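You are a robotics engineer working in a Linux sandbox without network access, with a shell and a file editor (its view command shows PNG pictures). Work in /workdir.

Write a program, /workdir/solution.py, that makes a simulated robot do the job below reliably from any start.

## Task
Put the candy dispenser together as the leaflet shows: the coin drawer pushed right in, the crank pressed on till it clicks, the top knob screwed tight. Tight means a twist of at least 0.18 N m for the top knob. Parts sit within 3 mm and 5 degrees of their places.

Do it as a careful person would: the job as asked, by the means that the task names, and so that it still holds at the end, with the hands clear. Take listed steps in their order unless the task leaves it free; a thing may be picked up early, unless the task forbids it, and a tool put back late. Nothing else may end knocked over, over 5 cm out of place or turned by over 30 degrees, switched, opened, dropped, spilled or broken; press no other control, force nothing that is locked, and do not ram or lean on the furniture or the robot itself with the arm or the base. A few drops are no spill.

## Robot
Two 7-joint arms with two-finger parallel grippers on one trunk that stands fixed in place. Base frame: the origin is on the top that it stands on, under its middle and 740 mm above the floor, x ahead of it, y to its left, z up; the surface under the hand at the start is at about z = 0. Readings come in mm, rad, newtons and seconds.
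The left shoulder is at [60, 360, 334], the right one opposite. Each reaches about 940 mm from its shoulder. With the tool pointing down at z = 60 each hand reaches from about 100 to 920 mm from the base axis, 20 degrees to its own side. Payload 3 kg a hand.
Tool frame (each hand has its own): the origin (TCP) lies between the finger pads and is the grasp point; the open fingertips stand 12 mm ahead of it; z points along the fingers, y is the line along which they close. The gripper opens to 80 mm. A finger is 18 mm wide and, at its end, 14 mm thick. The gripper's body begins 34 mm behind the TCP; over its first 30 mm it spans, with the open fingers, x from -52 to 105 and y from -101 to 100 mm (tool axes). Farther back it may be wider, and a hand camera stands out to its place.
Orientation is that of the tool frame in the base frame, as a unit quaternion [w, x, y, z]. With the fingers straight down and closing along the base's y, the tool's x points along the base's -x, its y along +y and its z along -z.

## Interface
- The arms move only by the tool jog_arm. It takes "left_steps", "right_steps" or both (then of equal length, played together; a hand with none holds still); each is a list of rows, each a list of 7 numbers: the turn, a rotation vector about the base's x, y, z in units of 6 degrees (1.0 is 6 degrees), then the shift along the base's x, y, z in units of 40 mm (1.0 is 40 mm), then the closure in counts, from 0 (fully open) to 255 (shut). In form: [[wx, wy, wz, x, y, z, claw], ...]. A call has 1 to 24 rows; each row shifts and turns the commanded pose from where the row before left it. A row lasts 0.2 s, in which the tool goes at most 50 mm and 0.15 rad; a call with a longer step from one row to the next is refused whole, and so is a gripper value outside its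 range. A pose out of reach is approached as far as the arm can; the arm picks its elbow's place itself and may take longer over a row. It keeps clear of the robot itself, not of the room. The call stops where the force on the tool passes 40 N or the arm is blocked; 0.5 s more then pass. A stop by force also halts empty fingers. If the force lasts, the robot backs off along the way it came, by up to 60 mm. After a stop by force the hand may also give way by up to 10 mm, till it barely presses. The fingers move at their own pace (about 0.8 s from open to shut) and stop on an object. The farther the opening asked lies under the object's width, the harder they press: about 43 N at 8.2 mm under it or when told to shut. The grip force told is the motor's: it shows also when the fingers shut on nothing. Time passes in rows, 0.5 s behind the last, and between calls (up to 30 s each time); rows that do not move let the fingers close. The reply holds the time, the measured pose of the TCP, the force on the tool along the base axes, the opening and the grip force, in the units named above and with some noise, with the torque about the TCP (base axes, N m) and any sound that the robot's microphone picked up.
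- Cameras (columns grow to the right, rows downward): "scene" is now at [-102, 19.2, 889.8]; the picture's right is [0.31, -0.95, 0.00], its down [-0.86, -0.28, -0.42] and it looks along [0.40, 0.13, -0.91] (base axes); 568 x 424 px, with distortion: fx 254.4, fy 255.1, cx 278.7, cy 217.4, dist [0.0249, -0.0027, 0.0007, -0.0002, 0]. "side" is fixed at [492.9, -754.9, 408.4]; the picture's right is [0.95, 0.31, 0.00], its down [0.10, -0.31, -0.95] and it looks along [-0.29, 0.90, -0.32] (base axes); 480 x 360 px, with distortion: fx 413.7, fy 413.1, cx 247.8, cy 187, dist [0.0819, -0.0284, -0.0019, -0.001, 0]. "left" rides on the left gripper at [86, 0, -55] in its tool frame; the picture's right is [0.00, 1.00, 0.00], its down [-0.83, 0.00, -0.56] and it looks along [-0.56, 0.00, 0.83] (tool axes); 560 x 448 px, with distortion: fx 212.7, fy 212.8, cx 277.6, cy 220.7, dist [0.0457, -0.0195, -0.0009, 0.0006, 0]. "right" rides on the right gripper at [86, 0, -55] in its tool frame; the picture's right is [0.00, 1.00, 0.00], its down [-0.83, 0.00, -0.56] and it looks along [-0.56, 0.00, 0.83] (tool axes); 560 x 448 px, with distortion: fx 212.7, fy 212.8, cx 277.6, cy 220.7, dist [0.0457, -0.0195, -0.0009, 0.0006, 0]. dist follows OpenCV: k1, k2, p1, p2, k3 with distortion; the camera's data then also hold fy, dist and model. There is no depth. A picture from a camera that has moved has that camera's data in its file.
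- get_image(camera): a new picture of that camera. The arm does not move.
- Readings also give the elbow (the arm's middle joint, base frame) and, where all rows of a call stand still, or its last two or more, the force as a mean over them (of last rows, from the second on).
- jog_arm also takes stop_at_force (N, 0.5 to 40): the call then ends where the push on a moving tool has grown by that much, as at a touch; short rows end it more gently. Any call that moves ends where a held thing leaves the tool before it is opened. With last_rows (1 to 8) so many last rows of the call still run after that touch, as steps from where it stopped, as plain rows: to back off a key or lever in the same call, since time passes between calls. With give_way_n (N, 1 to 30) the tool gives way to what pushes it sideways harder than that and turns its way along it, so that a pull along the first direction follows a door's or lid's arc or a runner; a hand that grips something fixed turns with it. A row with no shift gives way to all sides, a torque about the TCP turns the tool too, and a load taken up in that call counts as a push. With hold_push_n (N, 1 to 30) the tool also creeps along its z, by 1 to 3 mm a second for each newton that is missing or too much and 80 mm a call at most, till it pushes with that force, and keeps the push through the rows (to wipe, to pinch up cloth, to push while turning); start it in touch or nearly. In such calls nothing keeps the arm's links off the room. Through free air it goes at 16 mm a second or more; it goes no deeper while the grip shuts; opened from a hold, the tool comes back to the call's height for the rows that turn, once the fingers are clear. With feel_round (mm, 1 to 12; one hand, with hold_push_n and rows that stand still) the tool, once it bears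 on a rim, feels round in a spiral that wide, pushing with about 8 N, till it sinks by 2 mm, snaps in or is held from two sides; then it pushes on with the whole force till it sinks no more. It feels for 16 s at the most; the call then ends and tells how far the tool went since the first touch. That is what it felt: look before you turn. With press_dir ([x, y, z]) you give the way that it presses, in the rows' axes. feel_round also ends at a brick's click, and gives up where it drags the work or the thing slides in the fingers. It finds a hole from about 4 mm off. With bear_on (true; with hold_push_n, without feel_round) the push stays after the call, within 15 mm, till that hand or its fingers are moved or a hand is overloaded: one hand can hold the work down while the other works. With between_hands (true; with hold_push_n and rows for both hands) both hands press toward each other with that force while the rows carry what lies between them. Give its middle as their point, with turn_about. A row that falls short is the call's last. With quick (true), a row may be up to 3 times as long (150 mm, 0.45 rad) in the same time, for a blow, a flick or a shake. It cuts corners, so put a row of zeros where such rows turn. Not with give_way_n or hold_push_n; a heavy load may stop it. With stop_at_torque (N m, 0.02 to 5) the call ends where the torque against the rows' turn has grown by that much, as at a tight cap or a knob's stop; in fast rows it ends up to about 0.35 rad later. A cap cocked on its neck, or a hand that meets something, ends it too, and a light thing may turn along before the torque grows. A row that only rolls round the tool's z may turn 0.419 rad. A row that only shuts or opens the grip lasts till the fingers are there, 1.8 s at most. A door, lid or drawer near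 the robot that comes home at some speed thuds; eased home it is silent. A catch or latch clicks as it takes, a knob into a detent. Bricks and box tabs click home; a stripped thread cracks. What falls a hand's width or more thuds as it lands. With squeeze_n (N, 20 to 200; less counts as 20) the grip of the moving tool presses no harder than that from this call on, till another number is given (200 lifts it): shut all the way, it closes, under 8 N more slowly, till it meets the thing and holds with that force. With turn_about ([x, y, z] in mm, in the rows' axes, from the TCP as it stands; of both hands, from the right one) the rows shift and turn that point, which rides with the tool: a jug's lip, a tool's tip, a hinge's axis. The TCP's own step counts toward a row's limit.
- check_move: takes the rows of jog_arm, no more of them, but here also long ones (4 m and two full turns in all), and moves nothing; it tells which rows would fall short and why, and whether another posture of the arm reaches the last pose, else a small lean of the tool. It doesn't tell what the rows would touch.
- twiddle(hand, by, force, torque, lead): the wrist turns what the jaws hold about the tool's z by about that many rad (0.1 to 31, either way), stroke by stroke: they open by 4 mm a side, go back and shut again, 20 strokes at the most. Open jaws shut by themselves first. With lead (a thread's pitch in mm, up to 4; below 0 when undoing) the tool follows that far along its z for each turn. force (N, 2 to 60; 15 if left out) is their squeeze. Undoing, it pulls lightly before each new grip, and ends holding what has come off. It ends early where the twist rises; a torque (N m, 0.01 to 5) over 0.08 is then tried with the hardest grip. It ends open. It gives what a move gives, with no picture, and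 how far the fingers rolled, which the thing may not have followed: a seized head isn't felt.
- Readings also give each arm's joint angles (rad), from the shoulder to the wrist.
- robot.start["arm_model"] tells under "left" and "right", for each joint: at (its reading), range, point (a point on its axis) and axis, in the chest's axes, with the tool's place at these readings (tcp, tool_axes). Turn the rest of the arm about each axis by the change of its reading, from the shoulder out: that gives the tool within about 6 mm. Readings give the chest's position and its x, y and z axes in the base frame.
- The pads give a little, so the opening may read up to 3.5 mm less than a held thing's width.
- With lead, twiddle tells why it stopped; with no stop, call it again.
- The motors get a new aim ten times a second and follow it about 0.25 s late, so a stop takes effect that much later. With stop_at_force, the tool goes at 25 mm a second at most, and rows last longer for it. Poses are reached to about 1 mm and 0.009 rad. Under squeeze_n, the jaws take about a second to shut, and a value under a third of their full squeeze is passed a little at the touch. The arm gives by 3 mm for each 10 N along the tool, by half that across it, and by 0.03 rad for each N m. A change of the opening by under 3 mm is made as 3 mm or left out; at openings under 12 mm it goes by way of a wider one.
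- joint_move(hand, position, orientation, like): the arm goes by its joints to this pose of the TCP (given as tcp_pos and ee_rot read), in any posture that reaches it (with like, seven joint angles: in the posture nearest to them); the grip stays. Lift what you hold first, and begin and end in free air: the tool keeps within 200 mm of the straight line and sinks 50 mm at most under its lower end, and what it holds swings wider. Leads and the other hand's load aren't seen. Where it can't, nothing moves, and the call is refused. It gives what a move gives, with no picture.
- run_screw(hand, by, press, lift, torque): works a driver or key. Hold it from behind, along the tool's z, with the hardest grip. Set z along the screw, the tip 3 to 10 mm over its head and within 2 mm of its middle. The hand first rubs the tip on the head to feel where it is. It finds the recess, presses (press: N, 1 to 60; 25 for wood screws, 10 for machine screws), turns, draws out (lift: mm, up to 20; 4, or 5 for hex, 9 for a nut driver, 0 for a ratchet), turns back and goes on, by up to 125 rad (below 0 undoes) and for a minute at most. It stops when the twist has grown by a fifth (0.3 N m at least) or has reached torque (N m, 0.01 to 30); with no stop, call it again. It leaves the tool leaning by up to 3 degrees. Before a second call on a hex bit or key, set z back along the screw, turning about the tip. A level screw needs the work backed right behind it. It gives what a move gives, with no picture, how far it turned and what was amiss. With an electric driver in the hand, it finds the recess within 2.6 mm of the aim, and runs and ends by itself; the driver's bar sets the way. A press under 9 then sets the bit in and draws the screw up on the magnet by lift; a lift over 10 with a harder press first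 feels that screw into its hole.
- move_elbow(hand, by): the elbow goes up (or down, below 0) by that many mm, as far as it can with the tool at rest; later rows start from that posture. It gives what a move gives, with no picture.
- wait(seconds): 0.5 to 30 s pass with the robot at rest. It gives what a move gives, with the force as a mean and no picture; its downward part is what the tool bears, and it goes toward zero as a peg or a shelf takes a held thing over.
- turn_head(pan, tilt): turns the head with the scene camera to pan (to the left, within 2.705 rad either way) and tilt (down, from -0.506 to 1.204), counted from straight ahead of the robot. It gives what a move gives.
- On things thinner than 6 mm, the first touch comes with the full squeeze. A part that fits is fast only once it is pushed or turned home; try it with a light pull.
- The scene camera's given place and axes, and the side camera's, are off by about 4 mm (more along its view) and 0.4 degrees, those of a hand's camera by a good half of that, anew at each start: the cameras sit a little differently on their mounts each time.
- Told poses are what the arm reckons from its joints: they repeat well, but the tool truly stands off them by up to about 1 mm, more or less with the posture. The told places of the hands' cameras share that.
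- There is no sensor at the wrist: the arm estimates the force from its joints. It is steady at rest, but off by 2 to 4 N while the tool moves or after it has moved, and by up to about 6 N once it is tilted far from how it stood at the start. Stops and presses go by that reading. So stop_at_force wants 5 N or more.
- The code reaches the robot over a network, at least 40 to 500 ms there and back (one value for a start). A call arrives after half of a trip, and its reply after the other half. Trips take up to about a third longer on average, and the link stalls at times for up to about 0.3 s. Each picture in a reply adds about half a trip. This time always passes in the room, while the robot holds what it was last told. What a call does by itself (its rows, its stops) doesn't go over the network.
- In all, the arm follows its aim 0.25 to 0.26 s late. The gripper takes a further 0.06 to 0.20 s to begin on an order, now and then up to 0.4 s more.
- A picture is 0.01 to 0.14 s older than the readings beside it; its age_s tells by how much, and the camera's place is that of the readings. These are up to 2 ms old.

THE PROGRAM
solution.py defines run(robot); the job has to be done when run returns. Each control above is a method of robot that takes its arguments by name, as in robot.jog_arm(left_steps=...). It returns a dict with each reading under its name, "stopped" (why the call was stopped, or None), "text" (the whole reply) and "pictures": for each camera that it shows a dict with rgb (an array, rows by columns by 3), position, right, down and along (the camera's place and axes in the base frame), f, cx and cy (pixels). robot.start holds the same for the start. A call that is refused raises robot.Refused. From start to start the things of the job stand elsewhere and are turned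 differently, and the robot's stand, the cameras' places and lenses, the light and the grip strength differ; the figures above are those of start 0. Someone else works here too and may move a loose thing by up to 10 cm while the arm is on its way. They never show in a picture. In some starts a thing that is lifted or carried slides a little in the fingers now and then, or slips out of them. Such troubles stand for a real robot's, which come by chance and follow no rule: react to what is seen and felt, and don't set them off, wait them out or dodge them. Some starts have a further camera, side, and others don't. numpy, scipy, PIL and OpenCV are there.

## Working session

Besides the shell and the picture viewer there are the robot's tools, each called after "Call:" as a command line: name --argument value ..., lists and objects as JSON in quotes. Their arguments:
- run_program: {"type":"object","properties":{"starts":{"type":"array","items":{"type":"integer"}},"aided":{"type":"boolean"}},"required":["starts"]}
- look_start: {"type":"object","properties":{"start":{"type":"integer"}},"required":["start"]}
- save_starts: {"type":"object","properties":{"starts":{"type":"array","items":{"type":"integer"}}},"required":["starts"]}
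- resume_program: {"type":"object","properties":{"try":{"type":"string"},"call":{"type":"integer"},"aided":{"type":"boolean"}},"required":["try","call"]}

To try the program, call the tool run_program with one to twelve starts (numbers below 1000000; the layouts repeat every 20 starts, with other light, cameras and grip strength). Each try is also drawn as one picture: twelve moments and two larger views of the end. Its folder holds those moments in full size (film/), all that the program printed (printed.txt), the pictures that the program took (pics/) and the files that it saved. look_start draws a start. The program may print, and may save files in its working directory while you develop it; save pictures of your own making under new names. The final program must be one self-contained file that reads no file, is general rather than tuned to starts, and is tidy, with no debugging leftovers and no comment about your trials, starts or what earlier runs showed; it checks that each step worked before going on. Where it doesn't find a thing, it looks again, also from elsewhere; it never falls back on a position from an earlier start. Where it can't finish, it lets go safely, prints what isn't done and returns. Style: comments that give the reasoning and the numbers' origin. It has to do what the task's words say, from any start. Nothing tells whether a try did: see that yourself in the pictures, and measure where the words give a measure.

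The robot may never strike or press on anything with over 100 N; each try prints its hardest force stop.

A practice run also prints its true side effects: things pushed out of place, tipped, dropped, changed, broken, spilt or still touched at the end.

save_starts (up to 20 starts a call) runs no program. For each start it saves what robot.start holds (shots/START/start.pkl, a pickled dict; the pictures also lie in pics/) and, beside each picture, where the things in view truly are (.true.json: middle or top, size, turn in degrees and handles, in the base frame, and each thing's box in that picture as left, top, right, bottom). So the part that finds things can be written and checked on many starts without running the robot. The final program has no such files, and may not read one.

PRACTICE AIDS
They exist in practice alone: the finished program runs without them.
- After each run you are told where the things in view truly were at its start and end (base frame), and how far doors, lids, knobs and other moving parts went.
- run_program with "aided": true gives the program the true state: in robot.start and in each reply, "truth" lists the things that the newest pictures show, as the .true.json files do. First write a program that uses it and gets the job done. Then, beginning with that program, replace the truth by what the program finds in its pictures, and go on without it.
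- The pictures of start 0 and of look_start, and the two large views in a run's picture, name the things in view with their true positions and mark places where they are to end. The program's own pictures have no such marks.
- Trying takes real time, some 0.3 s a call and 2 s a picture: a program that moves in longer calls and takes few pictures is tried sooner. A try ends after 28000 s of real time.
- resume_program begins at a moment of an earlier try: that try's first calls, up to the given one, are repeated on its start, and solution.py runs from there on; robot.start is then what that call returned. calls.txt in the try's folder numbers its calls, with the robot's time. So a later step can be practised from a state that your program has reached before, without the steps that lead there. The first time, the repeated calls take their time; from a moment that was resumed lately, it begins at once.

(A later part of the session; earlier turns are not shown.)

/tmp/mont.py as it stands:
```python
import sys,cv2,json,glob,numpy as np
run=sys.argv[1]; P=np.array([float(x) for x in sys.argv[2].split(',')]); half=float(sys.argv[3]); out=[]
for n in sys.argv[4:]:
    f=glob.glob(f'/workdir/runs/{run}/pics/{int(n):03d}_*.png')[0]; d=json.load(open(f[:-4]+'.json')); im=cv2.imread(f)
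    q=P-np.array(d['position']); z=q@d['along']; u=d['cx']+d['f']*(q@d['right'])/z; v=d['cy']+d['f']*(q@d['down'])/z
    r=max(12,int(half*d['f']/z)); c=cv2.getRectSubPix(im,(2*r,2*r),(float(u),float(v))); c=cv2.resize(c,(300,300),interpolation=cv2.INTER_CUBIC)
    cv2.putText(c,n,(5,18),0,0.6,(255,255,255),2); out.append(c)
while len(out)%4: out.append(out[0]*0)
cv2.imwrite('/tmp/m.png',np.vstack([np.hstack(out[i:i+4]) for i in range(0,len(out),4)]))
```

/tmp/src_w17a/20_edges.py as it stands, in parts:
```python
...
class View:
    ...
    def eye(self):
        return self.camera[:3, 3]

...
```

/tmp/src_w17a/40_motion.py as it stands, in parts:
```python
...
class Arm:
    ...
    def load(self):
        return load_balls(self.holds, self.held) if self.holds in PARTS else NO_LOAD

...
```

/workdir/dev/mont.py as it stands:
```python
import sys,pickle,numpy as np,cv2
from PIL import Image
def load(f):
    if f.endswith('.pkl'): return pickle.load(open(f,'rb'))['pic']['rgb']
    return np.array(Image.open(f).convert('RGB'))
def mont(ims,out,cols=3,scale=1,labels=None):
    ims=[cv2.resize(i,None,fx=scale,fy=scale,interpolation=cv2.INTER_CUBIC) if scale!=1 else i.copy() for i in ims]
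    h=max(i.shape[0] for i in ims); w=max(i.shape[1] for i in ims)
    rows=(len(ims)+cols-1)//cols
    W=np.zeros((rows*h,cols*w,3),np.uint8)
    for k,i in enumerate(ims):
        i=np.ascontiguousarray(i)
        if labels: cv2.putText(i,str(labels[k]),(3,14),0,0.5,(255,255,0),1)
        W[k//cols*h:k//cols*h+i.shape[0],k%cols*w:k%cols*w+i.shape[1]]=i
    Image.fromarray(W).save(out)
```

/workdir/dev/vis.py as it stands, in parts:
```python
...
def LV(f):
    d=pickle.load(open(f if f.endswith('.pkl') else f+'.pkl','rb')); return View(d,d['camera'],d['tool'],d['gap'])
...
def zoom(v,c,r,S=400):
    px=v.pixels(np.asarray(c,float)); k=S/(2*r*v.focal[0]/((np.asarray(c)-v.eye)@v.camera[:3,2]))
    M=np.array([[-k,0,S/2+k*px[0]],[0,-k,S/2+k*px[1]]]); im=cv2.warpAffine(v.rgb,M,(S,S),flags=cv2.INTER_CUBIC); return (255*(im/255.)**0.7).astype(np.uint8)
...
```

```bash
cd /workdir && grep -v "hollow\| find " runs/090_start201/log.txt | cut -c1-220
```

```text
   0/  0 v0 STEP looking over the table
  19/ 25 v4 front [None, None, None, np.float64(1.0)]
  47/ 27 v5 front [np.float64(1.0), None, None, np.float64(1.0)]
  53/ 28 v6 front [np.float64(1.0), np.float64(0.997301795528316), None, np.float64(1.0)]
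  53/ 28 v6 STEP placing the base
  53/ 28 v6 here inf
  53/ 45 v6 station [397.7 369.5] 45 [] 0.00 3.00
  76/ 45 v7 base 0.59 543 | true-est [ 2.7 -0.3  0.2] yaw 0
 111/ 51 v8 front [None, None, None, None]
 123/ 52 v9 front [None, None, None, np.float64(1.0)]
 127/ 53 v10 front [np.float64(1.0), None, None, np.float64(1.0)]
 132/ 54 v11 front [np.float64(1.0), None, np.float64(1.0), np.float64(1.0)]
 132/ 54 v11 here inf
 132/ 68 v11 station [397.8 369.2] 0 [] 0.00 inf
 132/ 69 v11 station [385. 325.] -105 [] 0.20 inf
 132/ 71 v11 station [397.8 369.2] 30 [] 0.00 inf
 132/ 75 v11 station [410. 350.] 60 [] 0.10 2.20
 159/ 76 v12 base 0.93 385 | true-est [-0.3 -0.7  0.6] yaw 1
 189/ 82 v13 front [None, None, None, None]
 198/ 82 v14 front [None, None, None, np.float64(1.0)]
 202/ 83 v15 front [np.float64(0.0), None, None, np.float64(1.0)]
 202/ 88 v15 here 1.49
 202/ 88 v15 STEP putting on the coin drawer
 212/ 88 v15 take drawer left lean 45 cost 1.59
 218/ 89 v17 lying drawer 0.83 170 | true-est [ 1.6  0.5 -0. ] yaw 0
 232/ 89 v18 base 0.60 552 | true-est [1.3 2.4 0.4] yaw 0
 238/ 89 v19 base 0.56 238 | true-est [ 0.6  0.9 -0.1] yaw 1
 243/ 90 v20 doorstep 0.36 [0.6 0.1 0. ] | true-est [ 0.7  1.  -0. ] yaw 0
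 243/ 90 v20 base 0.38 175 | true-est [ 1.   0.6 -0.4] yaw 1
 260/ 90 v21 base 0.63 202 | true-est [ 0.8  0.3 -0.2] yaw 1
 260/ 90 v21 deep 29.30 0.33 9.54 | true-est [  1.6   3.6 -10. ] yaw 0
 265/ 90 v22 base 0.62 172 | true-est [ 0.7  0.7 -0.1] yaw 1
 265/ 90 v22 deep 35.25 0.45 9.44 | true-est [ 1.6  4.1 -9.8] yaw -0
 271/ 90 v23 base 0.61 202 | true-est [ 0.6  0.5 -0.3] yaw 1
 271/ 90 v23 deep 29.11 0.18 9.64 | true-est [  1.6   3.8 -10. ] yaw -0
 281/ 90 v24 base 0.66 202 | true-est [ 0.5  0.8 -0.1] yaw 1
 281/ 90 v24 deep 28.66 0.36 9.64 | true-est [  1.2   3.7 -10. ] yaw 0
 287/ 90 v25 base 0.65 202 | true-est [-0.  -0.  -0.1] yaw -0
 287/ 90 v25 deep 28.95 0.48 9.44 | true-est [ 2.3  4.2 -9.8] yaw 0
 298/ 90 v26 base 0.68 202 | true-est [-0.3  0.1 -0.3] yaw -0
 298/ 90 v26 deep 29.21 0.31 9.64 | true-est [  1.6   4.1 -10. ] yaw -0
 298/ 90 v26 SETBACK it did not go into its slot [d01]
 305/ 91 v27 base 0.58 548 | true-est [0.1 1.9 0.4] yaw -0
 310/ 91 v28 base 0.56 239 | true-est [0.1 0.4 0.1] yaw -0
 317/ 91 v29 doorstep 0.39 [ 3.2 -0.4  0. ] | true-est [-0.2  1.  -0. ] yaw -0
 317/ 91 v29 base 0.44 192 | true-est [-0.1  0.2 -0. ] yaw -0
 334/ 92 v30 base 0.43 232 | true-est [-0.4 -0.2  0.7] yaw -0
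 334/ 92 v30 deep 0.00 0.45 9.44 | true-est [0.7 1.  0.5] yaw -0
 340/ 92 v30 STEP pushing the drawer home
 343/ 92 v31 base 0.63 553 | true-est [-0.2  2.4  0.4] yaw -0
 348/ 92 v32 base 0.45 212 | true-est [-0.  -0.2 -0. ] yaw -0
 360/ 93 v33 base 0.36 285 | true-est [ 0.  -0.4  0.6] yaw -0
 360/ 93 v33 out 0.08 [ 3.4  8.1 -0.6] | true-est [ 0.9 -0.2  0. ] yaw -0
 365/ 93 v33 STEP putting on the crank
 381/102 v33 take crank left lean -14 cost 2.11
 387/103 v35 lying crank 0.67 60 | true-est [ 1.9 -2.8 -0. ] yaw 2
 398/103 v35    > stopped in row 7 (left hand): the held thing left the tool; the commanded pose is now the measured one
 398/103 v35 SETBACK it slipped out of the fingers [d02]
 464/144 v40 fallen crank 4 0.30 [(0.67, 65), (0.67, 60), (0.66, 65), (0.64, 60), (0.63, 100), (0.63, 60)]
 464/144 v40 lies crank 62 100 | true-est [-7.4 17.6 -9.7] yaw 3 (old)
 497/151 v40 take crank right lean 51 cost 4.04
 511/151 v41    > stopped in row 5 (right hand): the held thing left the tool; the commanded pose is now the measured one
 511/151 v41 SETBACK it slipped out of the fingers [d03]
 581/194 v46 fallen crank 4 0.30 [(0.69, 60), (0.67, 60), (0.66, 60), (0.65, 60), (0.64, 65), (0.62, 60)]
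 581/194 v46 lies crank 60 180 | true-est [-1.5 -3.3 -2.3] yaw -1 (old)
 614/201 v46 take crank right lean 51 cost 0.28
 644/202 v47 laid crank 11 lean 2 short 2.17 | true-est [-4.3  1.   1. ] yaw 2
 715/244 v52 fallen crank 4 0.74 [(0.78, 15), (0.77, 15), (0.76, 90), (0.76, 15), (0.75, 90), (0.75, 85)]
 715/244 v52 lies crank 11 101 | true-est [ 0.6  0.4 -0. ] yaw -0
 754/247 v52 take crank left lean 52 cost 3.11
 759/248 v54 lying crank 0.83 60 | true-est [-1.2  0.3 -0. ] yaw -0
 777/249 v54    > heard: thud
 777/249 v54    > stopped (left hand): the held thing left the tool; the commanded pose is now the measured one
 777/249 v54 SETBACK it slipped out of the fingers [d04]
 846/285 v62 fallen crank 3 0.18 [(0.41, 70), (0.39, 55), (0.38, 95), (0.38, 90), (0.38, 70), (0.37, 90)]
 846/285 v62 lies crank 72 84 | true-est [-256.2 -106.8   -2.8] yaw 32
 880/294 v62 take globe left lean 0 cost 1.02
 884/294 v64 lying globe 0.54 390 | true-est [-0.1  0.1  0.5]
 910/295 v64 laid globe 0 lean 0 short 1.07 | true-est [ 1.  -1.   0.5]
 915/296 v64 SETBACK no arm can get there [d05]
1118/411 v81 fallen crank 2 0.25 [(0.5, 95), (0.5, 85), (0.5, 80), (0.49, 95), (0.49, 85), (0.49, 80)]
1118/411 v81 lies crank 81 84 | true-est [176.9 231.1  -7.2] yaw -8
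1151/417 v81 take guard left lean -27 cost 0.82
1156/418 v83 lying guard 0.64 220 | true-est [-1.7 -1.6  0. ] yaw 1
1180/418 v83 laid guard 0 lean -27 short 0.43 | true-est [-1. -1.  0.] yaw 0
1185/420 v83 SETBACK no arm can get there [d06]
1388/525 v100 fallen crank 2 0.25 [(0.44, 85), (0.43, 90), (0.42, 95), (0.42, 75), (0.42, 55), (0.41, 100)]
1388/525 v100 lies crank 55 84 | true-est [182.6 232.3  -9.2] yaw -23
1388/527 v100 SETBACK no arm can get there [d07]
1622/651 v119 fallen crank 4 0.15 [(0.36, 95), (0.35, 95), (0.35, 90), (0.35, 85), (0.35, 70), (0.34, 90)]
1622/651 v119 lies crank 22 84 | true-est [ -15.3 -290.1    3.5] yaw -66
1657/656 v119 take wheel right lean -14 cost 3.49
1661/656 v121 lying wheel 0.95 217 | true-est [0.  0.4 0. ] yaw -0
1685/657 v121 laid wheel 0 lean -14 short 1.21 | true-est [ 1. -1.  1.] yaw 1
1697/662 v121 take crank right lean -14 cost 0.87
1714/663 v122 SETBACK the jaws did not shut on it [d08]
1962/808 v140 fallen crank 2 0.26 [(0.44, 90), (0.43, 85), (0.42, 95), (0.41, 95), (0.41, 90), (0.41, 10)]
1962/808 v140 lies crank 88 84 | true-est [183.3 237.4  -0.6] yaw -37
1962/810 v140 SETBACK no arm can get there [d09]
2071/855 v146 fallen crank 4 0.19 [(0.4, 65), (0.38, 75), (0.38, 65), (0.37, 75), (0.37, 70), (0.37, 65)]
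2071/855 v146 lies crank 67 84 | true-est [-47.2   0.8  -2.4] yaw 21
2105/859 v146 take crank left lean 30 cost 2.76
2119/860 v147 SETBACK the jaws did not shut on it [d10]
2359/1003 v164 fallen crank 2 0.26 [(0.48, 80), (0.46, 90), (0.44, 100), (0.44, 95), (0.44, 80), (0.43, 80)]
2359/1003 v164 lies crank 79 101 | true-est [168.9 227.9 -14.2] yaw 54
2359/1004 v164 SETBACK no arm can get there [d11]
2565/1108 v180 fallen crank 2 0.24 [(0.54, 90), (0.52, 90), (0.48, 85), (0.46, 95), (0.46, 85), (0.43, 80)]
2565/1108 v180 lies crank 78 101 | true-est [174.2 231.7 -10. ] yaw -25
2565/1109 v180 SETBACK no arm can get there [d12]
2650/1152 v185 fallen crank 4 0.19 [(0.4, 65), (0.39, 85), (0.38, 95), (0.38, 90), (0.37, 90), (0.37, 85)]
2650/1152 v185 lies crank 86 101 | true-est [23.2 35.3 -3.4] yaw 1
2682/1161 v185 take ring right lean 30 cost 1.77
2687/1161 v187 lying ring 0.86 148 | true-est [0.7 0.2 0.5]
2711/1162 v187 laid ring 0 lean 30 short 1.99 | true-est [-1.   0.   1.5]
2733/1176 v187 take globe right lean -14 cost 5.20
2737/1176 v189 lying globe 0.53 374 | true-est [ 0.6 -1.   0.5]
2765/1177 v189 laid globe 0 lean -14 short 0.89 | true-est [1.  0.  0.5]
2786/1192 v189 take guard right lean 0 cost 0.62
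2790/1192 v191 lying guard 0.89 244 | true-est [ 0.3 -0.9  0. ] yaw -0
2813/1193 v191 laid guard 0 lean 0 short 0.68 | true-est [0. 0. 0.] yaw -0
2838/1211 v191 take gasket right lean 0 cost 0.37
2842/1212 v193 lying gasket 0.91 187 | true-est [ 1.  -0.4  0.3]
2864/1212 v193 laid gasket 0 lean 0 short 0.68 | true-est [ 0.  -1.   0.3]
2869/1221 v193 SETBACK no arm can get there [d13]
2869/1221 v193 END
```

```bash
cd /workdir && cat src/60_survey.py
```

```text
# ---------------------------------------------------------------------------
# Looking over the table
# ---------------------------------------------------------------------------

EYE_HEIGHT = 445.0   # from here a hand's camera covers about 900 x 550 mm, at 2 mm a pixel
FIRST_VIEWS = ((380.0, -470.0), (380.0, 470.0), (380.0, 150.0), (380.0, -150.0))
FURTHER_VIEWS = ((230.0, -190.0), (230.0, 190.0), (560.0, 300.0), (560.0, -300.0), (200.0, 600.0), (200.0, -600.0))


def title_of(name):
    return PARTS[name].title if name in PARTS else name


def view_from(rig, place, heading=math.pi, height=EYE_HEIGHT):
    """A picture straight down from above `place`, clearest towards `heading`; None if no arm gets there."""
    eye = np.array([*place[:2], height])
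    offsets = np.array([0, 1, -1, 2, -2, 3, -3, 4, -4, 6]) * 30 * DEG
    tools = [tool_pose([0.0, 0.0, 0.0], heading + offset, 34 * DEG) for offset in offsets]   # the camera's own slant
    tools = [shifted(tool, eye - (tool @ MOUNT)[:3, 3]) for tool in tools]
    plans = rig.plans([[overhead(tool), tool] for tool in tools],
                      [arm for arm in rig.arms if not arm.holds], gap=80.0, load=NO_LOAD, blocks=rig.blocks())
    for plan in plans:
        plan.cost += 0.6 * abs(offsets[plan.index]) + 0.002 * np.linalg.norm((plan.arm.chain.points[1] - eye)[:2])
    try:
        plan = rig.begin(plans)
    except Trouble:
        return None
    arm = plan.arm
    if np.linalg.norm((arm.other.tool[:3, 3] - eye)[:2]) < 480.0:
        rig.park(arm.other)
    arm.grip(80.0)
    arm.advance(plan.way[1], rest=2)
    view = arm.look()
    arm.back_off()
    return view


def views_round(rig, place, height):
    """Pictures of a place from those of its four sides that an arm can get to."""
    views = [view_from(rig, place - 95.0 * level(heading), heading, height) for heading in np.arange(4) * 90 * DEG]
    return [view for view in views if view]


def square_up(rig, views, guess):
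    """The base's pose from a rough place, but for which of its sides is the front."""
    if "dome" in rig.built:   # by then its turn no longer matters
        return fit(views, topped_edges, pose(guess[:3, 3], rig.places["base"][:3, :3]), [8.0, 8.0, 0.0, 0.0, 0.0, 0.0])
    fits = [fit(views, square_edges, pose(guess[:3, 3], spin(angle * DEG)), [15.0, 15.0, 0.0, 0.0, 0.0, 0.2],
                reach=(14, 9, 6, 4, 2.5, 1.5, 1.5)) for angle in (0, 22, 45, 67)]
    return max(fits, key=lambda found: found.support)


def redness(views, side):
    """How red that side of the base is where the front has its chrome plate; None if it does not show."""
    points = carry(side, [(57.0, y, z) for y in range(-20, 21, 5) for z in range(42, 86, 5)])
    red = seen = 0.0
    for view in views:
        pixels = view.pixels(points)
        facing = np.maximum(unit(view.eye - points) @ side[:3, 0] - 0.1, 0.0)
        weight = facing * view.inside(pixels) * ~view.hidden(points)
        red += (weight * view.sample(pixels[None], colour_kinds(view)["red"])[0]).mean()
        seen += weight.mean()
    return red / seen if seen > 0.05 else None


def find_front(rig, views):
    """Turn the base's frame to its front, the one side that is not red. Sides that do not show are looked at."""
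    sides = [rig.places["base"] @ twin for twin in spins(4)]
    looked = []
    while True:
        reds = [redness(views, side) for side in sides]
        unseen = [k for k, red in enumerate(reds) if red is None]
        fronts = [k for k, red in enumerate(reds) if red is not None and red < 0.5] or unseen
        log("front", reds)  #DBG
        if len(fronts) == 1:
            rig.places["base"] = sides[fronts[0]]
            return
        # The side away from the robot is the easier one to get before.
        left = sorted(set(fronts) - set(looked), key=lambda k: -sides[k][0, 0])
        if not left:
            raise Trouble("the base's front does not show")
        looked.append(left[0])
        view = view_from(rig, carry(sides[left[0]], 190.0 * AHEAD), bearing(-sides[left[0]][:3, 0]))
        views = views + [view] * (view is not None)


def middle_of(name, frame):
    return load_balls(name, frame)[:, :3].mean(0) * [1.0, 1.0, 0.0]


def locate(rig, views, names, jostled=(), bounds=WORKSPACE):
    """Note the places of those things that show clearly. Gives the best guesses for the others.

    The `jostled` parts are looked for near their known places only, which they keep unless they show elsewhere.
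    """
    maps = Maps(views, bounds, rig.table)
    maps.hide(rig.fixed)
    if rig.table is None:
        rig.table = maps.table()
    sought = [name for name in PATTERNS if name in names or name in jostled]
    maps.hide([row for name in rig.places if name not in sought for row in rig.blocks_of(name)])
    allowed = rig.on_table(maps.cells, 10.0) & (room_left(maps.cells[..., None, :], np.zeros(1), rig.fixed) > 15.0)
    for place in rig.ruled_out:
        allowed &= np.linalg.norm(maps.cells - place, axis=-1) > 30.0
    doubts = {}
    for name in sought:
        covered = name == "base" and "wheel" in rig.built
        near = name in names or np.linalg.norm(maps.cells - middle_of(name, rig.places[name]), axis=-1) < 80.0
        found = maps.find([TOPPED if "dome" in rig.built else STACKED] if covered else PATTERNS[name], allowed & near)
        log("find", name, found.support, at=(name, found.frame))  #DBG
        if found.support < CLEAR[name] and name in names:
            doubts[name] = found.frame
            continue
        if name in names or found.support >= CLEAR[name] and has_moved(name, rig.places[name], found.frame):
            rig.places[name] = square_up(rig, views, found.frame).frame if name == "base" else found.frame
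        maps.hide(rig.blocks_of(name))
    return doubts


def search(rig, names, first, jostled=()):
    """Find these things from above the places `first`; then from above the best guesses, and from all over the table.

    Gives the best guesses for those that do not show clearly even then.
    """
    views, visited, doubts = [], [], dict.fromkeys(names)
    further = [place for place in FIRST_VIEWS + FURTHER_VIEWS if place not in first]
    next_places = list(first)
    while doubts and next_places:
        visited += next_places
        views += [view for view in (view_from(rig, place) for place in next_places) if view]
        doubts = locate(rig, views, list(doubts), jostled) if views else doubts
        guesses = [tuple(frame[:2, 3]) for frame in doubts.values() if frame is not None and len(visited) < 16]
        guesses = [place for place in guesses if min(math.dist(place, other) for other in visited) > 70.0]
        next_places, further = (guesses[:1], further) if guesses else (further[:2], further[2:])
    if "base" in names and "base" not in doubts and "dome" not in rig.built:
        find_front(rig, views)
    return doubts


def measure_lying(name, views, guess):
    """The pose of a part on the table: only its place and its turn about the upright are open."""
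    rest, edges = resting(guess), PARTS[name].edges
    to_part = inverse(rest)
    turns = 0.2 if len(PARTS[name].twins) < 24 or is_askew(name, guess) else 0.0
    found = best_fit(views, lambda eye, up: edges(carry(to_part, eye), rest[2, :3]).placed(rest), guess @ to_part,
                     [6.0, 6.0, 0.02, 0.0, 0.0, turns], reach=(9, 6, 4, 2.5, 1.5, 1.5))
    return Fit(found.frame @ rest, found.support, found.count)


def slants(tilts, step):
    """The turns that lean a thing by each of the tilts, in ways about `step` apart all round (both in degrees)."""
    return [spin(heading) @ turn(tilt * ASIDE) for tilt in np.array(tilts) * DEG
            for heading in np.linspace(0.0, 2 * math.pi, max(1, round(360 / step * math.sin(tilt))), endpoint=False)]


def fit_globe(views, middle):
    """The globe's pose near that place, whichever way it lies; None if it does not show."""
    # On its foot, the middle of its sphere is 47 mm high; on any other side, 58 to 60 mm.
    standing, lying = (best_fit(views, lambda eye, up: ball(np.zeros(3), GLOBE_RADIUS, eye, DARK),
                                pose(middle + height * UP), [8.0, 8.0, 0.7, 0.0, 0.0, 0.0],
                                reach=(14, 9, 6, 4, 2.5, 1.5)) for height in (47.2, 59.0))
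    fits = [fit(views, fallen_globe_edges, lying.frame @ pose(rotation=axis), [0.0, 0.0, 0.0, 0.05, 0.05, 0.0],
                (4,), 5.0) for axis in slants(range(30, 181, 10), 10)]
    fits = [fit(views, fallen_globe_edges, found.frame, [1.0, 1.0, 1.0, 0.1, 0.1, 0.0], (4, 2.5, 1.5, 1.5), 5.0)
            for found in [standing, *sorted(fits, key=lambda found: -found.support)[:20]]]
    best = max(fits, key=lambda found: found.support)
    log("axis", len(views), standing.support, lying.support, fits[0].support, sorted({(round(f.support, 2), round(tilt_of(f.frame) / DEG / 5) * 5, round(bearing(f.frame[:3, 2]) / DEG / 5) * 5) for f in fits})[::-1][:6])  #DBG
    if max(standing.support, lying.support) < 0.2:
        return None
    if best is fits[0]:
        return pose(best.frame[:3, 3] * [1.0, 1.0, 0.0])
    return tipped_globe(best.frame[:3, 3], bearing(best.frame[:3, 2]), tilt_of(best.frame))


def right_way_up(name, views, frame):
    """Whether the views go with the side that the pose has up. The drawer's outline is much the same either way,
    but its inner walls are less than half as bright as its floor, while its bottom is plain."""
    if name != "drawer":
        return True
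    overturned = is_overturned(name, frame)
    points = carry(frame, [(x, y, 0.0 if overturned else 18.0) for x, y in patch(-50.0, -4.0, -24.0, 24.0)])
    shades = [view.sample(view.pixels(points)[None])[0].sum(1) for view in views]
    return overturned == (np.median([np.percentile(shade, 5) / np.median(shade) for shade in shades]) > 0.55)


def fit_fallen(name, views, guess):
    """The pose of any other part near the guess; None if it does not show. In doubt, it lies as usual."""
    part, middle = PARTS[name], middle_of(name, guess)
    if name == "knob":   # too small to lean on anything, it may lie on its two rims, on its head's side or on its top
        fits = [measure_lying(name, views, grounded(name, middle, slant)) for slant in slants((66, 90, 180), 24)]
    else:
        span = dict(drawer=360, crank=360, wheel=120, guard=120).get(name, 1)   # after which it looks the same
        turns = 0.15 if span > 1 else 0.0
        tilts = [0, 18, 36, 54, 72] + [90] * (name == "crank") + [180] * (name in TURNED_OVER)
        starts = [grounded(name, middle, slant @ spin(angle * DEG))
                  for slant in slants(tilts, 18) for angle in range(0, span, 20)]
        fits = [fit(views, part.edges, start, [6.0, 6.0, 6.0, 0.15, 0.15, turns], (8, 4)) for start in starts]
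        fits = [fit(views, part.edges, found.frame, [3.0, 3.0, 3.0, 0.1, 0.1, turns])
                for found in sorted(fits, key=lambda found: -found.support)[:20]]
    usual = measure_lying(name, views, guess)
    best = max([usual] + [found for found in fits if carry(found.frame, HULLS[name])[:, 2].min() > -2.5],
               key=lambda found: found.support + 0.12 * (found is usual) + 0.3 * right_way_up(name, views, found.frame))
    log("fallen", name, len(views), usual.support, sorted({(round(f.support, 2), round(tilt_of(f.frame) / DEG / 5) * 5) for f in fits})[::-1][:6])  #DBG
    if best.support < 0.25:
        return None
    return usual.frame if lie_alike(name, best.frame, usual.frame, 4.0) else best.frame


def measure_fallen(rig, name):
    """Look at a part from close by all round: after a fall it may lie on any side, or lean on something."""
    guess = rig.places[name]
    middle = middle_of(name, guess)
    views = views_round(rig, middle, 275.0)
    frame = fit_globe(views, middle) if name == "globe" else fit_fallen(name, views, guess)
    if frame is None:
        del rig.places[name]
        rig.ruled_out.append(middle)
        raise Trouble(f"the {title_of(name)} does not show from close by")
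    rig.places[name] = frame
    log("lies", name, round(tilt_of(frame) / DEG), _S["T"].get(name, {}).get("tilt"), at=(name, frame))  #DBG


def find_again(rig, name):
    """Find a thing anew, and the parts that it may have knocked against. Repeated setbacks call for more views."""
    place, fell = rig.missing[name][:2], name not in rig.places or is_askew(name, rig.places[name])
    jostled = [other for other in rig.places
               if other in PARTS and other != name and math.dist(rig.places[other][:2, 3], place) < 350.0]
    doubts = search(rig, [name], [tuple(place), *FIRST_VIEWS * (rig.setbacks % 3 == 0 < rig.setbacks)], jostled)
    if doubts and (name == "base" or doubts[name] is None):
        raise Trouble(f"the {title_of(name)} is not to be found")
    rig.places |= doubts
    if name in PARTS and (fell or doubts or rig.setbacks > 1 or name == "globe"):
        measure_fallen(rig, name)
    del rig.missing[name]


def has_moved(name, before, now):
    """Whether two poses of a part differ by more than those found by its pattern do."""
    distance = math.dist(middle_of(name, before), middle_of(name, now))
    if name == "globe" or is_askew(name, before):   # these match their patterns only vaguely
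        return distance > 26.0
    return distance > 14.0 or all(apart(before @ twin, now)[1] > 0.35 for twin in PARTS[name].twins)


def check_place(rig, view, name):
    """See that neither the part has been moved, nor a tall one into the hand's way. Tells whether the part shows."""
    bounds = rig.places[name][:2, 3] + np.array([[-190.0], [190.0]])
    near = [other for other in {name, "globe"} & set(rig.places)
            if apart(rig.places[other], rig.places[name])[0] < 300.0]
    before = dict(rig.places)
    doubts = locate(rig, [view], near, bounds=bounds)
    moved = [other for other in near if has_moved(other, before[other], rig.places[other])]
    rig.places = before | {other: rig.places[other] for other in moved}
    if moved:
        raise Trouble(f"the {title_of(moved[0])} has been moved")
    return name not in doubts


def measure_base(rig, views):
    """The base's pose from close views."""
    edges, turns = (topped_edges, 0.0) if "dome" in rig.built else (base_edges, 0.1)
    spread, reach = [5.0, 5.0, 0.7, 0.0, 0.0, turns], (9, 6, 4, 2.5, 1.5, 1.5)
    found = fit(views, edges, rig.places["base"], spread, reach)
    if found.support < 0.45:
        found = best_fit(views, edges, rig.places["base"], spread, apart_by=7.0, reach=reach)
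    log("base", found.support, found.count, at=("base", found.frame))  #DBG
    if found.support < 0.25 or found.count < 40:
        rig.missing["base"] = rig.places["base"][:3, 3]
        raise Trouble("the base is not where it was")
    rig.places["base"] = shifted(found.frame, -found.frame[2, 3] * UP)   # its height is known better than it is seen
    return rig.places["base"]


def survey(rig):
    """Find out where the hands' cameras truly sit, and where everything is."""
    for arm in rig.arms:
        arm.mount = true_mount(rig.reply["pictures"][arm.name], arm.gap).frame
    for arm in rig.arms:
        arm.follow(shifted(overhead(arm.tool), 70.0 * UP))
    for name in search(rig, list(PATTERNS), FIRST_VIEWS):
        raise Trouble(f"the {title_of(name)} is not to be found")
```

```bash
cd /workdir && cat src/27_finding.py; grep -n " find crank\|SETBACK\|lies" runs/090_start201/log.txt | sed -n 8,60p | cut -c1-160; grep -n "^77[0-9]\.\|^76[0-9]\." runs/090_start201/full.txt | cut -c1-250
```

```text
# ---------------------------------------------------------------------------
# Finding things: each has a pattern of colours that is slid over maps of the table
# ---------------------------------------------------------------------------

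CELL = 3.0                                       # of the maps
WORKSPACE = np.array([[-60.0, -780.0], [720.0, 780.0]])


def ramp(value, low, high):
    return np.clip((value - low) / (high - low), 0.0, 1.0)


def table_colour(view, logs):
    """The table's own colour throughout the picture: its sheen makes it paler in places."""
    ground = np.stack(np.meshgrid(np.arange(60, 620, 8), np.arange(-560, 561, 8), [0]), -1).reshape(-1, 3)
    pixels = view.pixels(ground)
    samples = view.sample(pixels[view.inside(pixels) & ~view.hidden(ground)][None], logs)[0]
    greenness = samples[:, 1] - samples[:, ::2].mean(1)
    usual = np.median(samples[greenness > 0.6 * np.percentile(greenness, 85)], 0)
    small = cv2.resize(logs, None, fx=1 / 8, fy=1 / 8, interpolation=cv2.INTER_AREA) - usual
    local = np.zeros_like(small)
    for _ in range(4):
        off = small - local
        like = (np.abs(off[..., ::2] - off[..., 1:2]).max(2) < 0.04) & (np.abs(off[..., 1]) < 0.4)
        weight = np.repeat(like[..., None], 3, 2).astype(np.float32)
        local = cv2.GaussianBlur(weight * small, (0, 0), 5.0) / (cv2.GaussianBlur(weight, (0, 0), 5.0) + 0.03)
    return usual + cv2.resize(local, logs.shape[1::-1])


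def colour_kinds(view):
    """How well each pixel goes with each kind of surface, from 0 to 1.

    Light and colour cast differ, so colours are taken against the table's, in logarithms.
    """
    logs = np.log(view.smooth + 4.0)
    logs -= table_colour(view, logs)
    bright, redder, bluer = logs[..., 1], logs[..., 0] - logs[..., 1], logs[..., 2] - logs[..., 1]
    red = ramp(redder, 0.5, 0.9)
    yellow = ramp(redder - bluer, 0.2, 0.45) * (1 - red) * ramp(bright, -0.8, -0.45)
    plain = (1 - red) * (1 - yellow)
    # Shadows darken the table but leave it green; where it is very dark or very bright, hue tells nothing.
    neutral = plain * np.max([ramp(redder + bluer, 0.08, 0.22), ramp(bright, 0.45, 0.7), ramp(-bright, 1.2, 1.6)], 0)
    return dict(red=red, yellow=yellow, table=plain - neutral, black=neutral * ramp(-bright, 0.05, 0.35),
                grey=neutral * ramp(bright, -0.8, -0.45), white=neutral * ramp(bright, -0.05, 0.25),
                haze=plain * ramp(bright, -0.8, -0.45) * ramp(bluer, 0.005, 0.07))


def hoops(*radii):
    return np.array([radius * level(angle)[:2] for radius in radii
                     for angle in np.linspace(0.0, 2 * math.pi, max(6, round(radius)), endpoint=False)])


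def patch(x0, x1, y0, y1):
    return np.array([(x, y) for x in np.arange(x0, x1 + 0.1, CELL) for y in np.arange(y0, y1 + 0.1, CELL)])


def both_sides(points):
    return np.concatenate([points, points * [1.0, -1.0]])


def quarters(kind, z, points):
    """Clues that ask for the kind on every side: the edge of a large thing would satisfy half of a whole hoop."""
    side = 2 * (points[:, 0] > 0) + (points[:, 1] > 0)
    return [(kind, z, points[side == k], True) for k in range(4)]


def spokes(first, half):
    return np.array([radius * level((first + third + side) * DEG)[:2]
                     for third in (0, 120, 240) for side in (-half, 0, half) for radius in (21, 27)])


class Pattern:
    """A way for a thing to lie. `rest` is its pose then, `turns` are the bearings that differ.

    Each clue gives a kind of surface, the height and the points at which it is looked for,
    and whether it must be there or must not.
    """

    def __init__(self, clues, turns=(0.0,), rest=None):
        self.clues, self.turns, self.rest = clues, np.array(turns) * DEG, pose() if rest is None else rest


ALL_ROUND = range(0, 360, 10)
PATTERNS = {   # the large ones first, since what is found hides what lies behind it
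    "base": [Pattern([("red", 120, hoops(24, 38, 48), True), ("red", 120, hoops(70, 88), False)])],
    "leaflet": [Pattern([("white", 0, patch(-204, 204, -91, -82), True),
                         ("table", 0, patch(-204, 204, -111, -102), True),
                         *(("table", 0, patch(side * 228 - 12, side * 228 + 12, -105, -90), True) for side in (-1, 1))],
                        range(0, 360, 3))],
    "dome": [Pattern([("red", 8, hoops(20, 32, 42), True), ("table", 8, hoops(54, 60), True)])],
    "guard": [Pattern([("yellow", 0, hoops(37), True), ("yellow", 0, spokes(60, 9), True),
                       ("yellow", 0, np.concatenate([spokes(0, 28), hoops(47)]), False)], range(0, 120, 8))],
    "wheel": [Pattern([("white", 8, hoops(37), True), ("white", 8, spokes(60, 22), True),
                       ("white", 8, spokes(0, 14), False), ("table", 8, hoops(50), True)], range(0, 120, 8))],
    "gasket": [Pattern([("black", 8, hoops(44.5), True), ("table", 8, hoops(15, 30), True),
                        ("table", 8, hoops(58), True)])],
    "drawer": [Pattern([("black", 16, patch(-51, 0, -26, 26), True), ("black", 16, patch(8, 23, -4.5, 4.5), True),
                        ("table", 16, both_sides(patch(12, 27, 16, 31)), True),
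                        ("table", 16, np.concatenate([both_sides(patch(-51, -9, 37, 40)),
                                                      patch(-65, -62, -27, 27)]), True)],
                       ALL_ROUND)],
    "ring": [Pattern([("grey", 8, hoops(37.6), True), ("table", 8, hoops(8, 16, 25), True),
                      ("table", 8, hoops(50), True)])],
    "globe": [Pattern([*quarters("haze", 50, hoops(38, 46, 54)), ("table", 50, hoops(76, 86), True)])],
    "knob": [Pattern([("grey", 22, hoops(3, 7, 10), True), *quarters("table", 22, hoops(20, 23, 27))])],
    "crank": [Pattern([("grey", 16, patch(6, 9, -19.5, 19.5), True), ("grey", 16, patch(-9, -3, -3, 3), True),
                       ("table", 16, both_sides(patch(-12, -6, 15, 24)), True),
                       ("table", 16, patch(20, 23, -24, 24), True),
                       ("table", 16, both_sides(patch(0, 15, 31, 34)), True),
                       ("table", 16, patch(-27, -21, -12, 12), True)],
                      ALL_ROUND, pose([-13.0, 0.0, 11.7], turn(11 * DEG * ASIDE))),   # it lies with its hub raised
              Pattern([("grey", 28, patch(-3, 3, -19.5, 19.5), True),
                       ("grey", 28, both_sides(patch(-3, 3, 15, 21)), True),
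                       *(("table", 28, patch(side * 15 - 1.5, side * 15 + 1.5, -24, 24), True) for side in (-1, 1)),
                       *(("table", 28, patch(-6, 6, side * 32 - 1.5, side * 32 + 1.5), True) for side in (-1, 1))],
                      range(0, 180, 10), pose(rotation=turn(-90 * DEG * ASIDE)))],    # or stands on its hub
}
# The base once its top is covered by the wheel, and once the dome is on.
STACKED = Pattern([("red", 120, hoops(50, 53), True), ("table", 120, hoops(15, 30, 42), False),
                   ("red", 120, hoops(70, 88), False)])
TOPPED = Pattern([("red", 238, hoops(20, 32, 42), True), ("red", 238, hoops(60, 70), False)])

TURNED_OVER = ("drawer", "wheel", "guard", "dome")   # the flat parts that can come to lie upside down

# The score from which a find is trusted: between the best false and the worst true one in survey pictures.
CLEAR = dict(base=0.5, leaflet=0.45, dome=0.6, guard=0.45, wheel=0.58, gasket=0.5, drawer=0.55, ring=0.6,
             globe=0.25, knob=0.58, crank=0.58)


def lie_alike(name, first, second, slack=1.0):
    """Whether two poses of a part have the same height and tilt, within so many mm at its rim."""
    return any(np.all(np.abs(first[2] - (second @ twin)[2]) < slack * np.array([0.03, 0.03, 0.03, 1.0]))
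               for twin in PARTS[name].twins[:2])


def is_askew(name, frame):
    """Whether a part lies otherwise than any of its patterns has it: tipped over, leaning, or on top of something."""
    return name in PARTS and not any(lie_alike(name, frame, pattern.rest) for pattern in PATTERNS[name])


def is_overturned(name, frame):
    return name in TURNED_OVER and tilt_of(frame) > 150 * DEG


class Maps:
    """What the views show on level planes over a part of the table."""

    def __init__(self, views, bounds=WORKSPACE, corners=None):
        self.views, self.corners = views, corners
        xs, ys = (np.arange(low, high, CELL) for low, high in bounds.T)
        self.cells = np.stack(np.meshgrid(xs, ys, [0.0], indexing="ij"), -1)[:, :, 0]
        self.kinds = [colour_kinds(view) for view in views]
        self.blocks, self.planes = [], {}

    def hide(self, blocks):
        """From now on, leave out what lies in or behind these blocks."""
        self.blocks += [(*row[:5], row[5] + 6.0, row[6]) for row in blocks]   # their places are not known better

    def plane(self, z):
        """For each view, the cells' pixels and how much it counts there: most where it looks straight down."""
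        points = self.cells + z * UP
        sparse = points[1::3, 1::3]

        def share(hidden):
            return cv2.resize(1.0 - hidden.reshape(sparse.shape[:2]).astype(np.float32), points.shape[1::-1])

        if z not in self.planes:
            pixels = [view.pixels(points) for view in self.views]
            self.planes[z] = pixels, [share(view.hidden(sparse.reshape(-1, 3), margin=3.0)) * view.inside(at)
                                      * unit(view.eye - points)[..., 2].astype(np.float32) ** 4
                                      for view, at in zip(self.views, pixels)], 0
        pixels, weights, done = self.planes[z]
        weights = [weight * share(behind_blocks(sparse.reshape(-1, 3), view.eye, self.blocks[done:]))
                   for view, weight in zip(self.views, weights)]
        self.planes[z] = pixels, weights, len(self.blocks)
        return pixels, weights

    def layer(self, kind, z):
        """The weighted sum of that kind over the views, and the sum of the weights."""
        pixels, weights = self.plane(z)
        if self.corners is not None:   # the floor beyond the table's edge speaks neither for a pattern nor against it
            grounds = (view.eye + (self.cells + z * UP - view.eye) * view.eye[2] / (view.eye[2] - z)
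                       for view in self.views)
            weights = [weight * (depth_within(self.corners, ground) > 0.0) for weight, ground in zip(weights, grounds)]
        return (sum(weight * view.sample(at, kinds[kind])
                    for view, kinds, at, weight in zip(self.views, self.kinds, pixels, weights)), sum(weights))

    def find(self, patterns, allowed):
        """The pose at which one of the patterns fits best among the allowed cells; its support is 1 at best."""
        best = Fit(None, 0.0, 0)
        for pattern in patterns:
            layers = {(kind, z): self.layer(kind, z) for kind, z in {clue[:2] for clue in pattern.clues}}
            for angle in pattern.turns:
                score = allowed.astype(np.float32)
                for kind, z, points, wanted in pattern.clues:
                    offsets = np.round(points @ spin(angle)[:2, :2].T / CELL).astype(int)
                    half = np.abs(offsets).max(0)
                    kernel = np.zeros(2 * half + 1, np.float32)
                    np.add.at(kernel, tuple((offsets + half).T), 1.0 / len(offsets))
                    there, seen = (cv2.filter2D(image, -1, kernel, borderType=cv2.BORDER_CONSTANT)
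                                   for image in layers[kind, z])
                    share = (there + 0.02 * (kind == "table")) / (seen + 0.03)   # what is not seen may well be table
                    score *= share if wanted else 1 - share
                cell = np.unravel_index(np.argmax(score), score.shape)
                if score[cell] > best.support:
                    best = Fit(pose(self.cells[cell], spin(angle)) @ pattern.rest, float(score[cell]), 0)
        return best

    def table(self):
        """The corners of the table's top: the hull of the largest green patch."""
        there, seen = self.layer("table", 0)
        green = (there > 0.6 * seen + 0.02).astype(np.uint8)
        green = cv2.morphologyEx(green, cv2.MORPH_OPEN, np.ones((9, 9), np.uint8))
        _, labels, stats, _ = cv2.connectedComponentsWithStats(green)
        patch_cells = self.cells[labels == 1 + np.argmax(stats[1:, cv2.CC_STAT_AREA])]
        return cv2.convexHull(patch_cells[:, :2].astype(np.float32))[:, 0]


def depth_within(corners, points):
    """How far inside a convex polygon the points are."""
    sides = unit(np.roll(corners, -1, 0) - corners)
    inward = sides[:, ::-1] * [-1.0, 1.0]
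    return (points[..., :2] @ inward.T - (corners * inward).sum(1)).min(-1)
91: 511/151 v41 SETBACK it slipped out of the fingers [d03]
95: 524/158 v42 find crank 0.76 | true-est [-2.  0.  0.] yaw 5 (old)
97: 581/194 v46 lies crank 60 180 | true-est [-1.5 -3.3 -2.3] yaw -1 (old)
99: 615/201 v47 find crank 0.75 | true-est [-1.2 -5.2  5. ] yaw 5 (old)
107: 659/209 v48 find crank 0.91 | true-est [ 4.7  4.  -0. ] yaw 1
109: 715/244 v52 lies crank 11 101 | true-est [ 0.6  0.4 -0. ] yaw -0
112: 756/247 v53 find crank 0.91 | true-est [-2.4  1.1 -0. ] yaw 1
116: 777/249 v54 SETBACK it slipped out of the fingers [d04]
122: 804/260 v59 find crank 0.62 | true-est [-256.6 -108.5    3. ] yaw -6
124: 846/285 v62 lies crank 72 84 | true-est [-256.2 -106.8   -2.8] yaw 32
129: 915/296 v64 SETBACK no arm can get there [d05]
134: 921/302 v65 find crank 0.49 | true-est [-46.  27.  -2.] yaw 74
139: 938/309 v66 find crank 0.47 | true-est [176.7 234.    3. ] yaw 34
144: 951/315 v67 find crank 0.36 | true-est [-43.  30.  -2.] yaw 74
149: 965/324 v69 find crank 0.42 | true-est [ 176.7 -486.3    3. ] yaw 54
154: 976/333 v70 find crank 0.39 | true-est [-270.5  287.4    3. ] yaw 84
159: 990/342 v71 find crank 0.39 | true-est [-273.5  284.4    3. ] yaw 84
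164:1009/353 v73 find crank 0.39 | true-est [-256.6  -59.5    3. ] yaw 74
169:1030/366 v75 find crank 0.42 | true-est [176.7 233.7   3. ] yaw 54
174:1051/380 v77 find crank 0.42 | true-est [176.7 233.7   3. ] yaw 54
179:1074/395 v79 find crank 0.42 | true-est [176.7 233.7   3. ] yaw 54
181:1118/411 v81 lies crank 81 84 | true-est [176.9 231.1  -7.2] yaw -8
187:1185/420 v83 SETBACK no arm can get there [d06]
190:1192/424 v84 find crank 0.48 | true-est [-10.  51.  -2.] yaw -66
193:1204/429 v85 find crank 0.57 | true-est [-46.   9.  -2.] yaw 34
196:1218/436 v87 find crank 0.45 | true-est [ 176.7 -486.3    3. ] yaw 54
199:1228/443 v88 find crank 0.41 | true-est [-270.5  284.4    3. ] yaw 84
202:1239/450 v89 find crank 0.42 | true-est [-273.5  284.4    3. ] yaw 84
205:1258/459 v91 find crank 0.45 | true-est [-256.6 -105.5    3. ] yaw -6
208:1274/469 v92 find crank 0.45 | true-est [-256.6 -105.5    3. ] yaw -6
211:1302/481 v94 find crank 0.46 | true-est [176.7 234.    3. ] yaw 34
214:1321/494 v96 find crank 0.46 | true-est [176.7 234.    3. ] yaw 34
217:1341/507 v98 find crank 0.46 | true-est [176.7 234.    3. ] yaw 34
219:1388/525 v100 lies crank 55 84 | true-est [182.6 232.3  -9.2] yaw -23
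220:1388/527 v100 SETBACK no arm can get there [d07]
223:1429/537 v105 find crank 0.39 | true-est [ 173.7 -312.     3. ] yaw 34
226:1441/545 v106 find crank 0.40 | true-est [ -33.3 -291.     3. ] yaw 34
229:1456/554 v107 find crank 0.38 | true-est [-256.6 -105.5    3. ] yaw -6
232:1468/564 v108 find crank 0.44 | true-est [ -30.3 -291.     3. ] yaw 34
235:1495/577 v110 find crank 0.40 | true-est [-256.6 -108.5    3. ] yaw -6
238:1514/591 v112 find crank 0.41 | true-est [ -27.3 -291.     3. ] yaw 34
241:1536/604 v114 find crank 0.49 | true-est [ 176.7 -486.3    3. ] yaw 54
244:1553/617 v115 find crank 0.41 | true-est [ -27.3 -291.     3. ] yaw 34
246:1622/651 v119 lies crank 22 84 | true-est [ -15.3 -290.1    3.5] yaw -66
252:1698/663 v122 find crank 0.46 | true-est [ 176.8 -311.7    3. ] yaw -56
253:1714/663 v122 SETBACK the jaws did not shut on it [d08]
258:1728/670 v123 find crank 0.52 | true-est [-43.   9.  -2.] yaw 54
263:1742/677 v124 find crank 0.46 | true-est [-253.6 -105.5    3. ] yaw -6
268:1755/685 v125 find crank 0.41 | true-est [176.  231.7   3. ] yaw -56
273:1766/693 v126 find crank 0.36 | true-est [175.6 234.6   3. ] yaw -86
278:1783/702 v128 find crank 0.46 | true-est [ 176.7 -486.3    3. ] yaw 54
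283:1797/712 v129 find crank 0.39 | true-est [-267.7  284.3    3. ] yaw -76
288:1810/722 v130 find crank 0.40 | true-est [-273.5  284.4    3. ] yaw 84
261:761.3 v54 jog_arm left 5 rows d=[  2.2   0.7 -38.8] claw 32  | pos [312.9, 61.0, 41.9] F [1.8, 4.5, 0.5] M [-0.13, 0.36, -0.29] gap 69.7 | 
262:764.3 v54 jog_arm left 12 rows d=[  0.2  -0.5 -26. ] claw 32 {'stop_at_force': 8.0} | pos [313.2, 61.5, 15.7] F [2.7, 1.7, -0.4] M [-0.03, 0.18, -0.15] gap 69.7 | 
263:765.6 v54 jog_arm left 3 rows d=[-0.1 -1.   0.2] claw 32  | pos [312.6, 60.2, 15.7] F [2.7, 2.3, -0.1] M [-0.03, 0.24, -0.23] gap 69.7 | 
264:766.8 v54 jog_arm left 3 rows d=[0.5 0.3 0.2] claw 32  | pos [313.7, 60.5, 15.8] F [1.9, 2.2, -1.5] M [-0.12, 0.15, -0.27] gap 69.7 | 
265:768.1 v54 jog_arm left 3 rows d=[-0.6  0.   0.1] claw 32  | pos [313.2, 60.6, 16.3] F [1.7, 1.9, -0.9] M [0.0, 0.18, -0.28] gap 69.7 | 
266:769.8 v54 jog_arm left 1 rows d=[0. 0. 0.] claw 255  | pos [313.3, 60.5, 16.3] F [1.7, 1.9, -0.6] M [-0.02, 0.18, -0.28] gap 45.2 | 
267:773.7 v54 jog_arm left 16 rows d=[ -2.2   0.1 322.3] claw 255  | pos [310.2, 60.3, 338.4] F [-0.2, 3.9, 0.2] M [-0.15, 0.23, -0.52] gap 45.2 | 
268:776.6 v54 joint_move left   | pos [370.1, 130.3, 353.5] F [-0.7, 1.3, 1.4] M [-0.07, 0.11, -0.07] gap 0.0 | stopped (left hand): the held thing left the tool; the commanded pose is now the measured one
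269:777.7 v54 jog_arm left 1 rows d=[0. 0. 0.] claw 198  | pos [369.6, 130.0, 353.3] F [-0.7, 1.7, 1.5] M [-0.08, 0.14, -0.1] gap 17.9 | 
270:779.9 v54 joint_move left   | pos [443.0, 144.5, 327.5] F [0.2, 1.2, 0.2] M [-0.11, -0.08, -0.02] gap 17.9 | 
```

```bash
cd /workdir && cat > /tmp/t3.py <<'E'
exec(open('/workdir/dev/vis.py').read())
ims=[]
for k in [55,56,57,58,59,65,67,84,85,123]:
    f='runs/090_start201/v%03d.pkl'%k
    d=pickle.load(open(f,'rb')); v=LV(f)
    t=d['T'].get('crank'); print(k,v.eye.round(),t and (t['centre'],t['yaw'],t.get('tilt')))
    if k==55: print({n:p[:2,3].round().tolist() for n,p in d['places'].items()})
    ims.append(zoom(v,[240,-47,10],90,300))
cv2.imwrite('/tmp/a.png',np.vstack([np.hstack(ims[:5]),np.hstack(ims[5:])])[...,::-1])
E
python3 /tmp/t3.py
```

```text
55 [371. 130. 443.] ([245.0, -39.0, 12.0], -56.0, 84)
{'base': [407.0, 347.0], 'leaflet': [588.0, -120.0], 'dome': [363.0, 618.0], 'guard': [72.0, -183.0], 'wheel': [249.0, 273.0], 'gasket': [138.0, 105.0], 'ring': [258.0, -48.0], 'globe': [489.0, 204.0], 'knob': [414.0, -132.0]}
56 [ 379. -469.  447.] ([245.0, -39.0, 12.0], -56.0, 84)
57 [380. 472. 443.] ([245.0, -39.0, 12.0], -56.0, 84)
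58 [381. 151. 443.] ([245.0, -39.0, 12.0], -56.0, 84)
59 [ 378. -149.  448.] ([245.0, -39.0, 12.0], -56.0, 84)
65 [502.  69. 443.] ([245.0, -39.0, 12.0], -56.0, 84)
67 [  80. -273.  448.] ([245.0, -39.0, 12.0], -56.0, 84)
84 [  65. -267.  448.] ([245.0, -39.0, 12.0], -56.0, 84)
85 [254. -89. 448.] ([245.0, -39.0, 12.0], -56.0, 84)
123 [261. 249. 443.] ([245.0, -39.0, 12.0], -56.0, 84)
```

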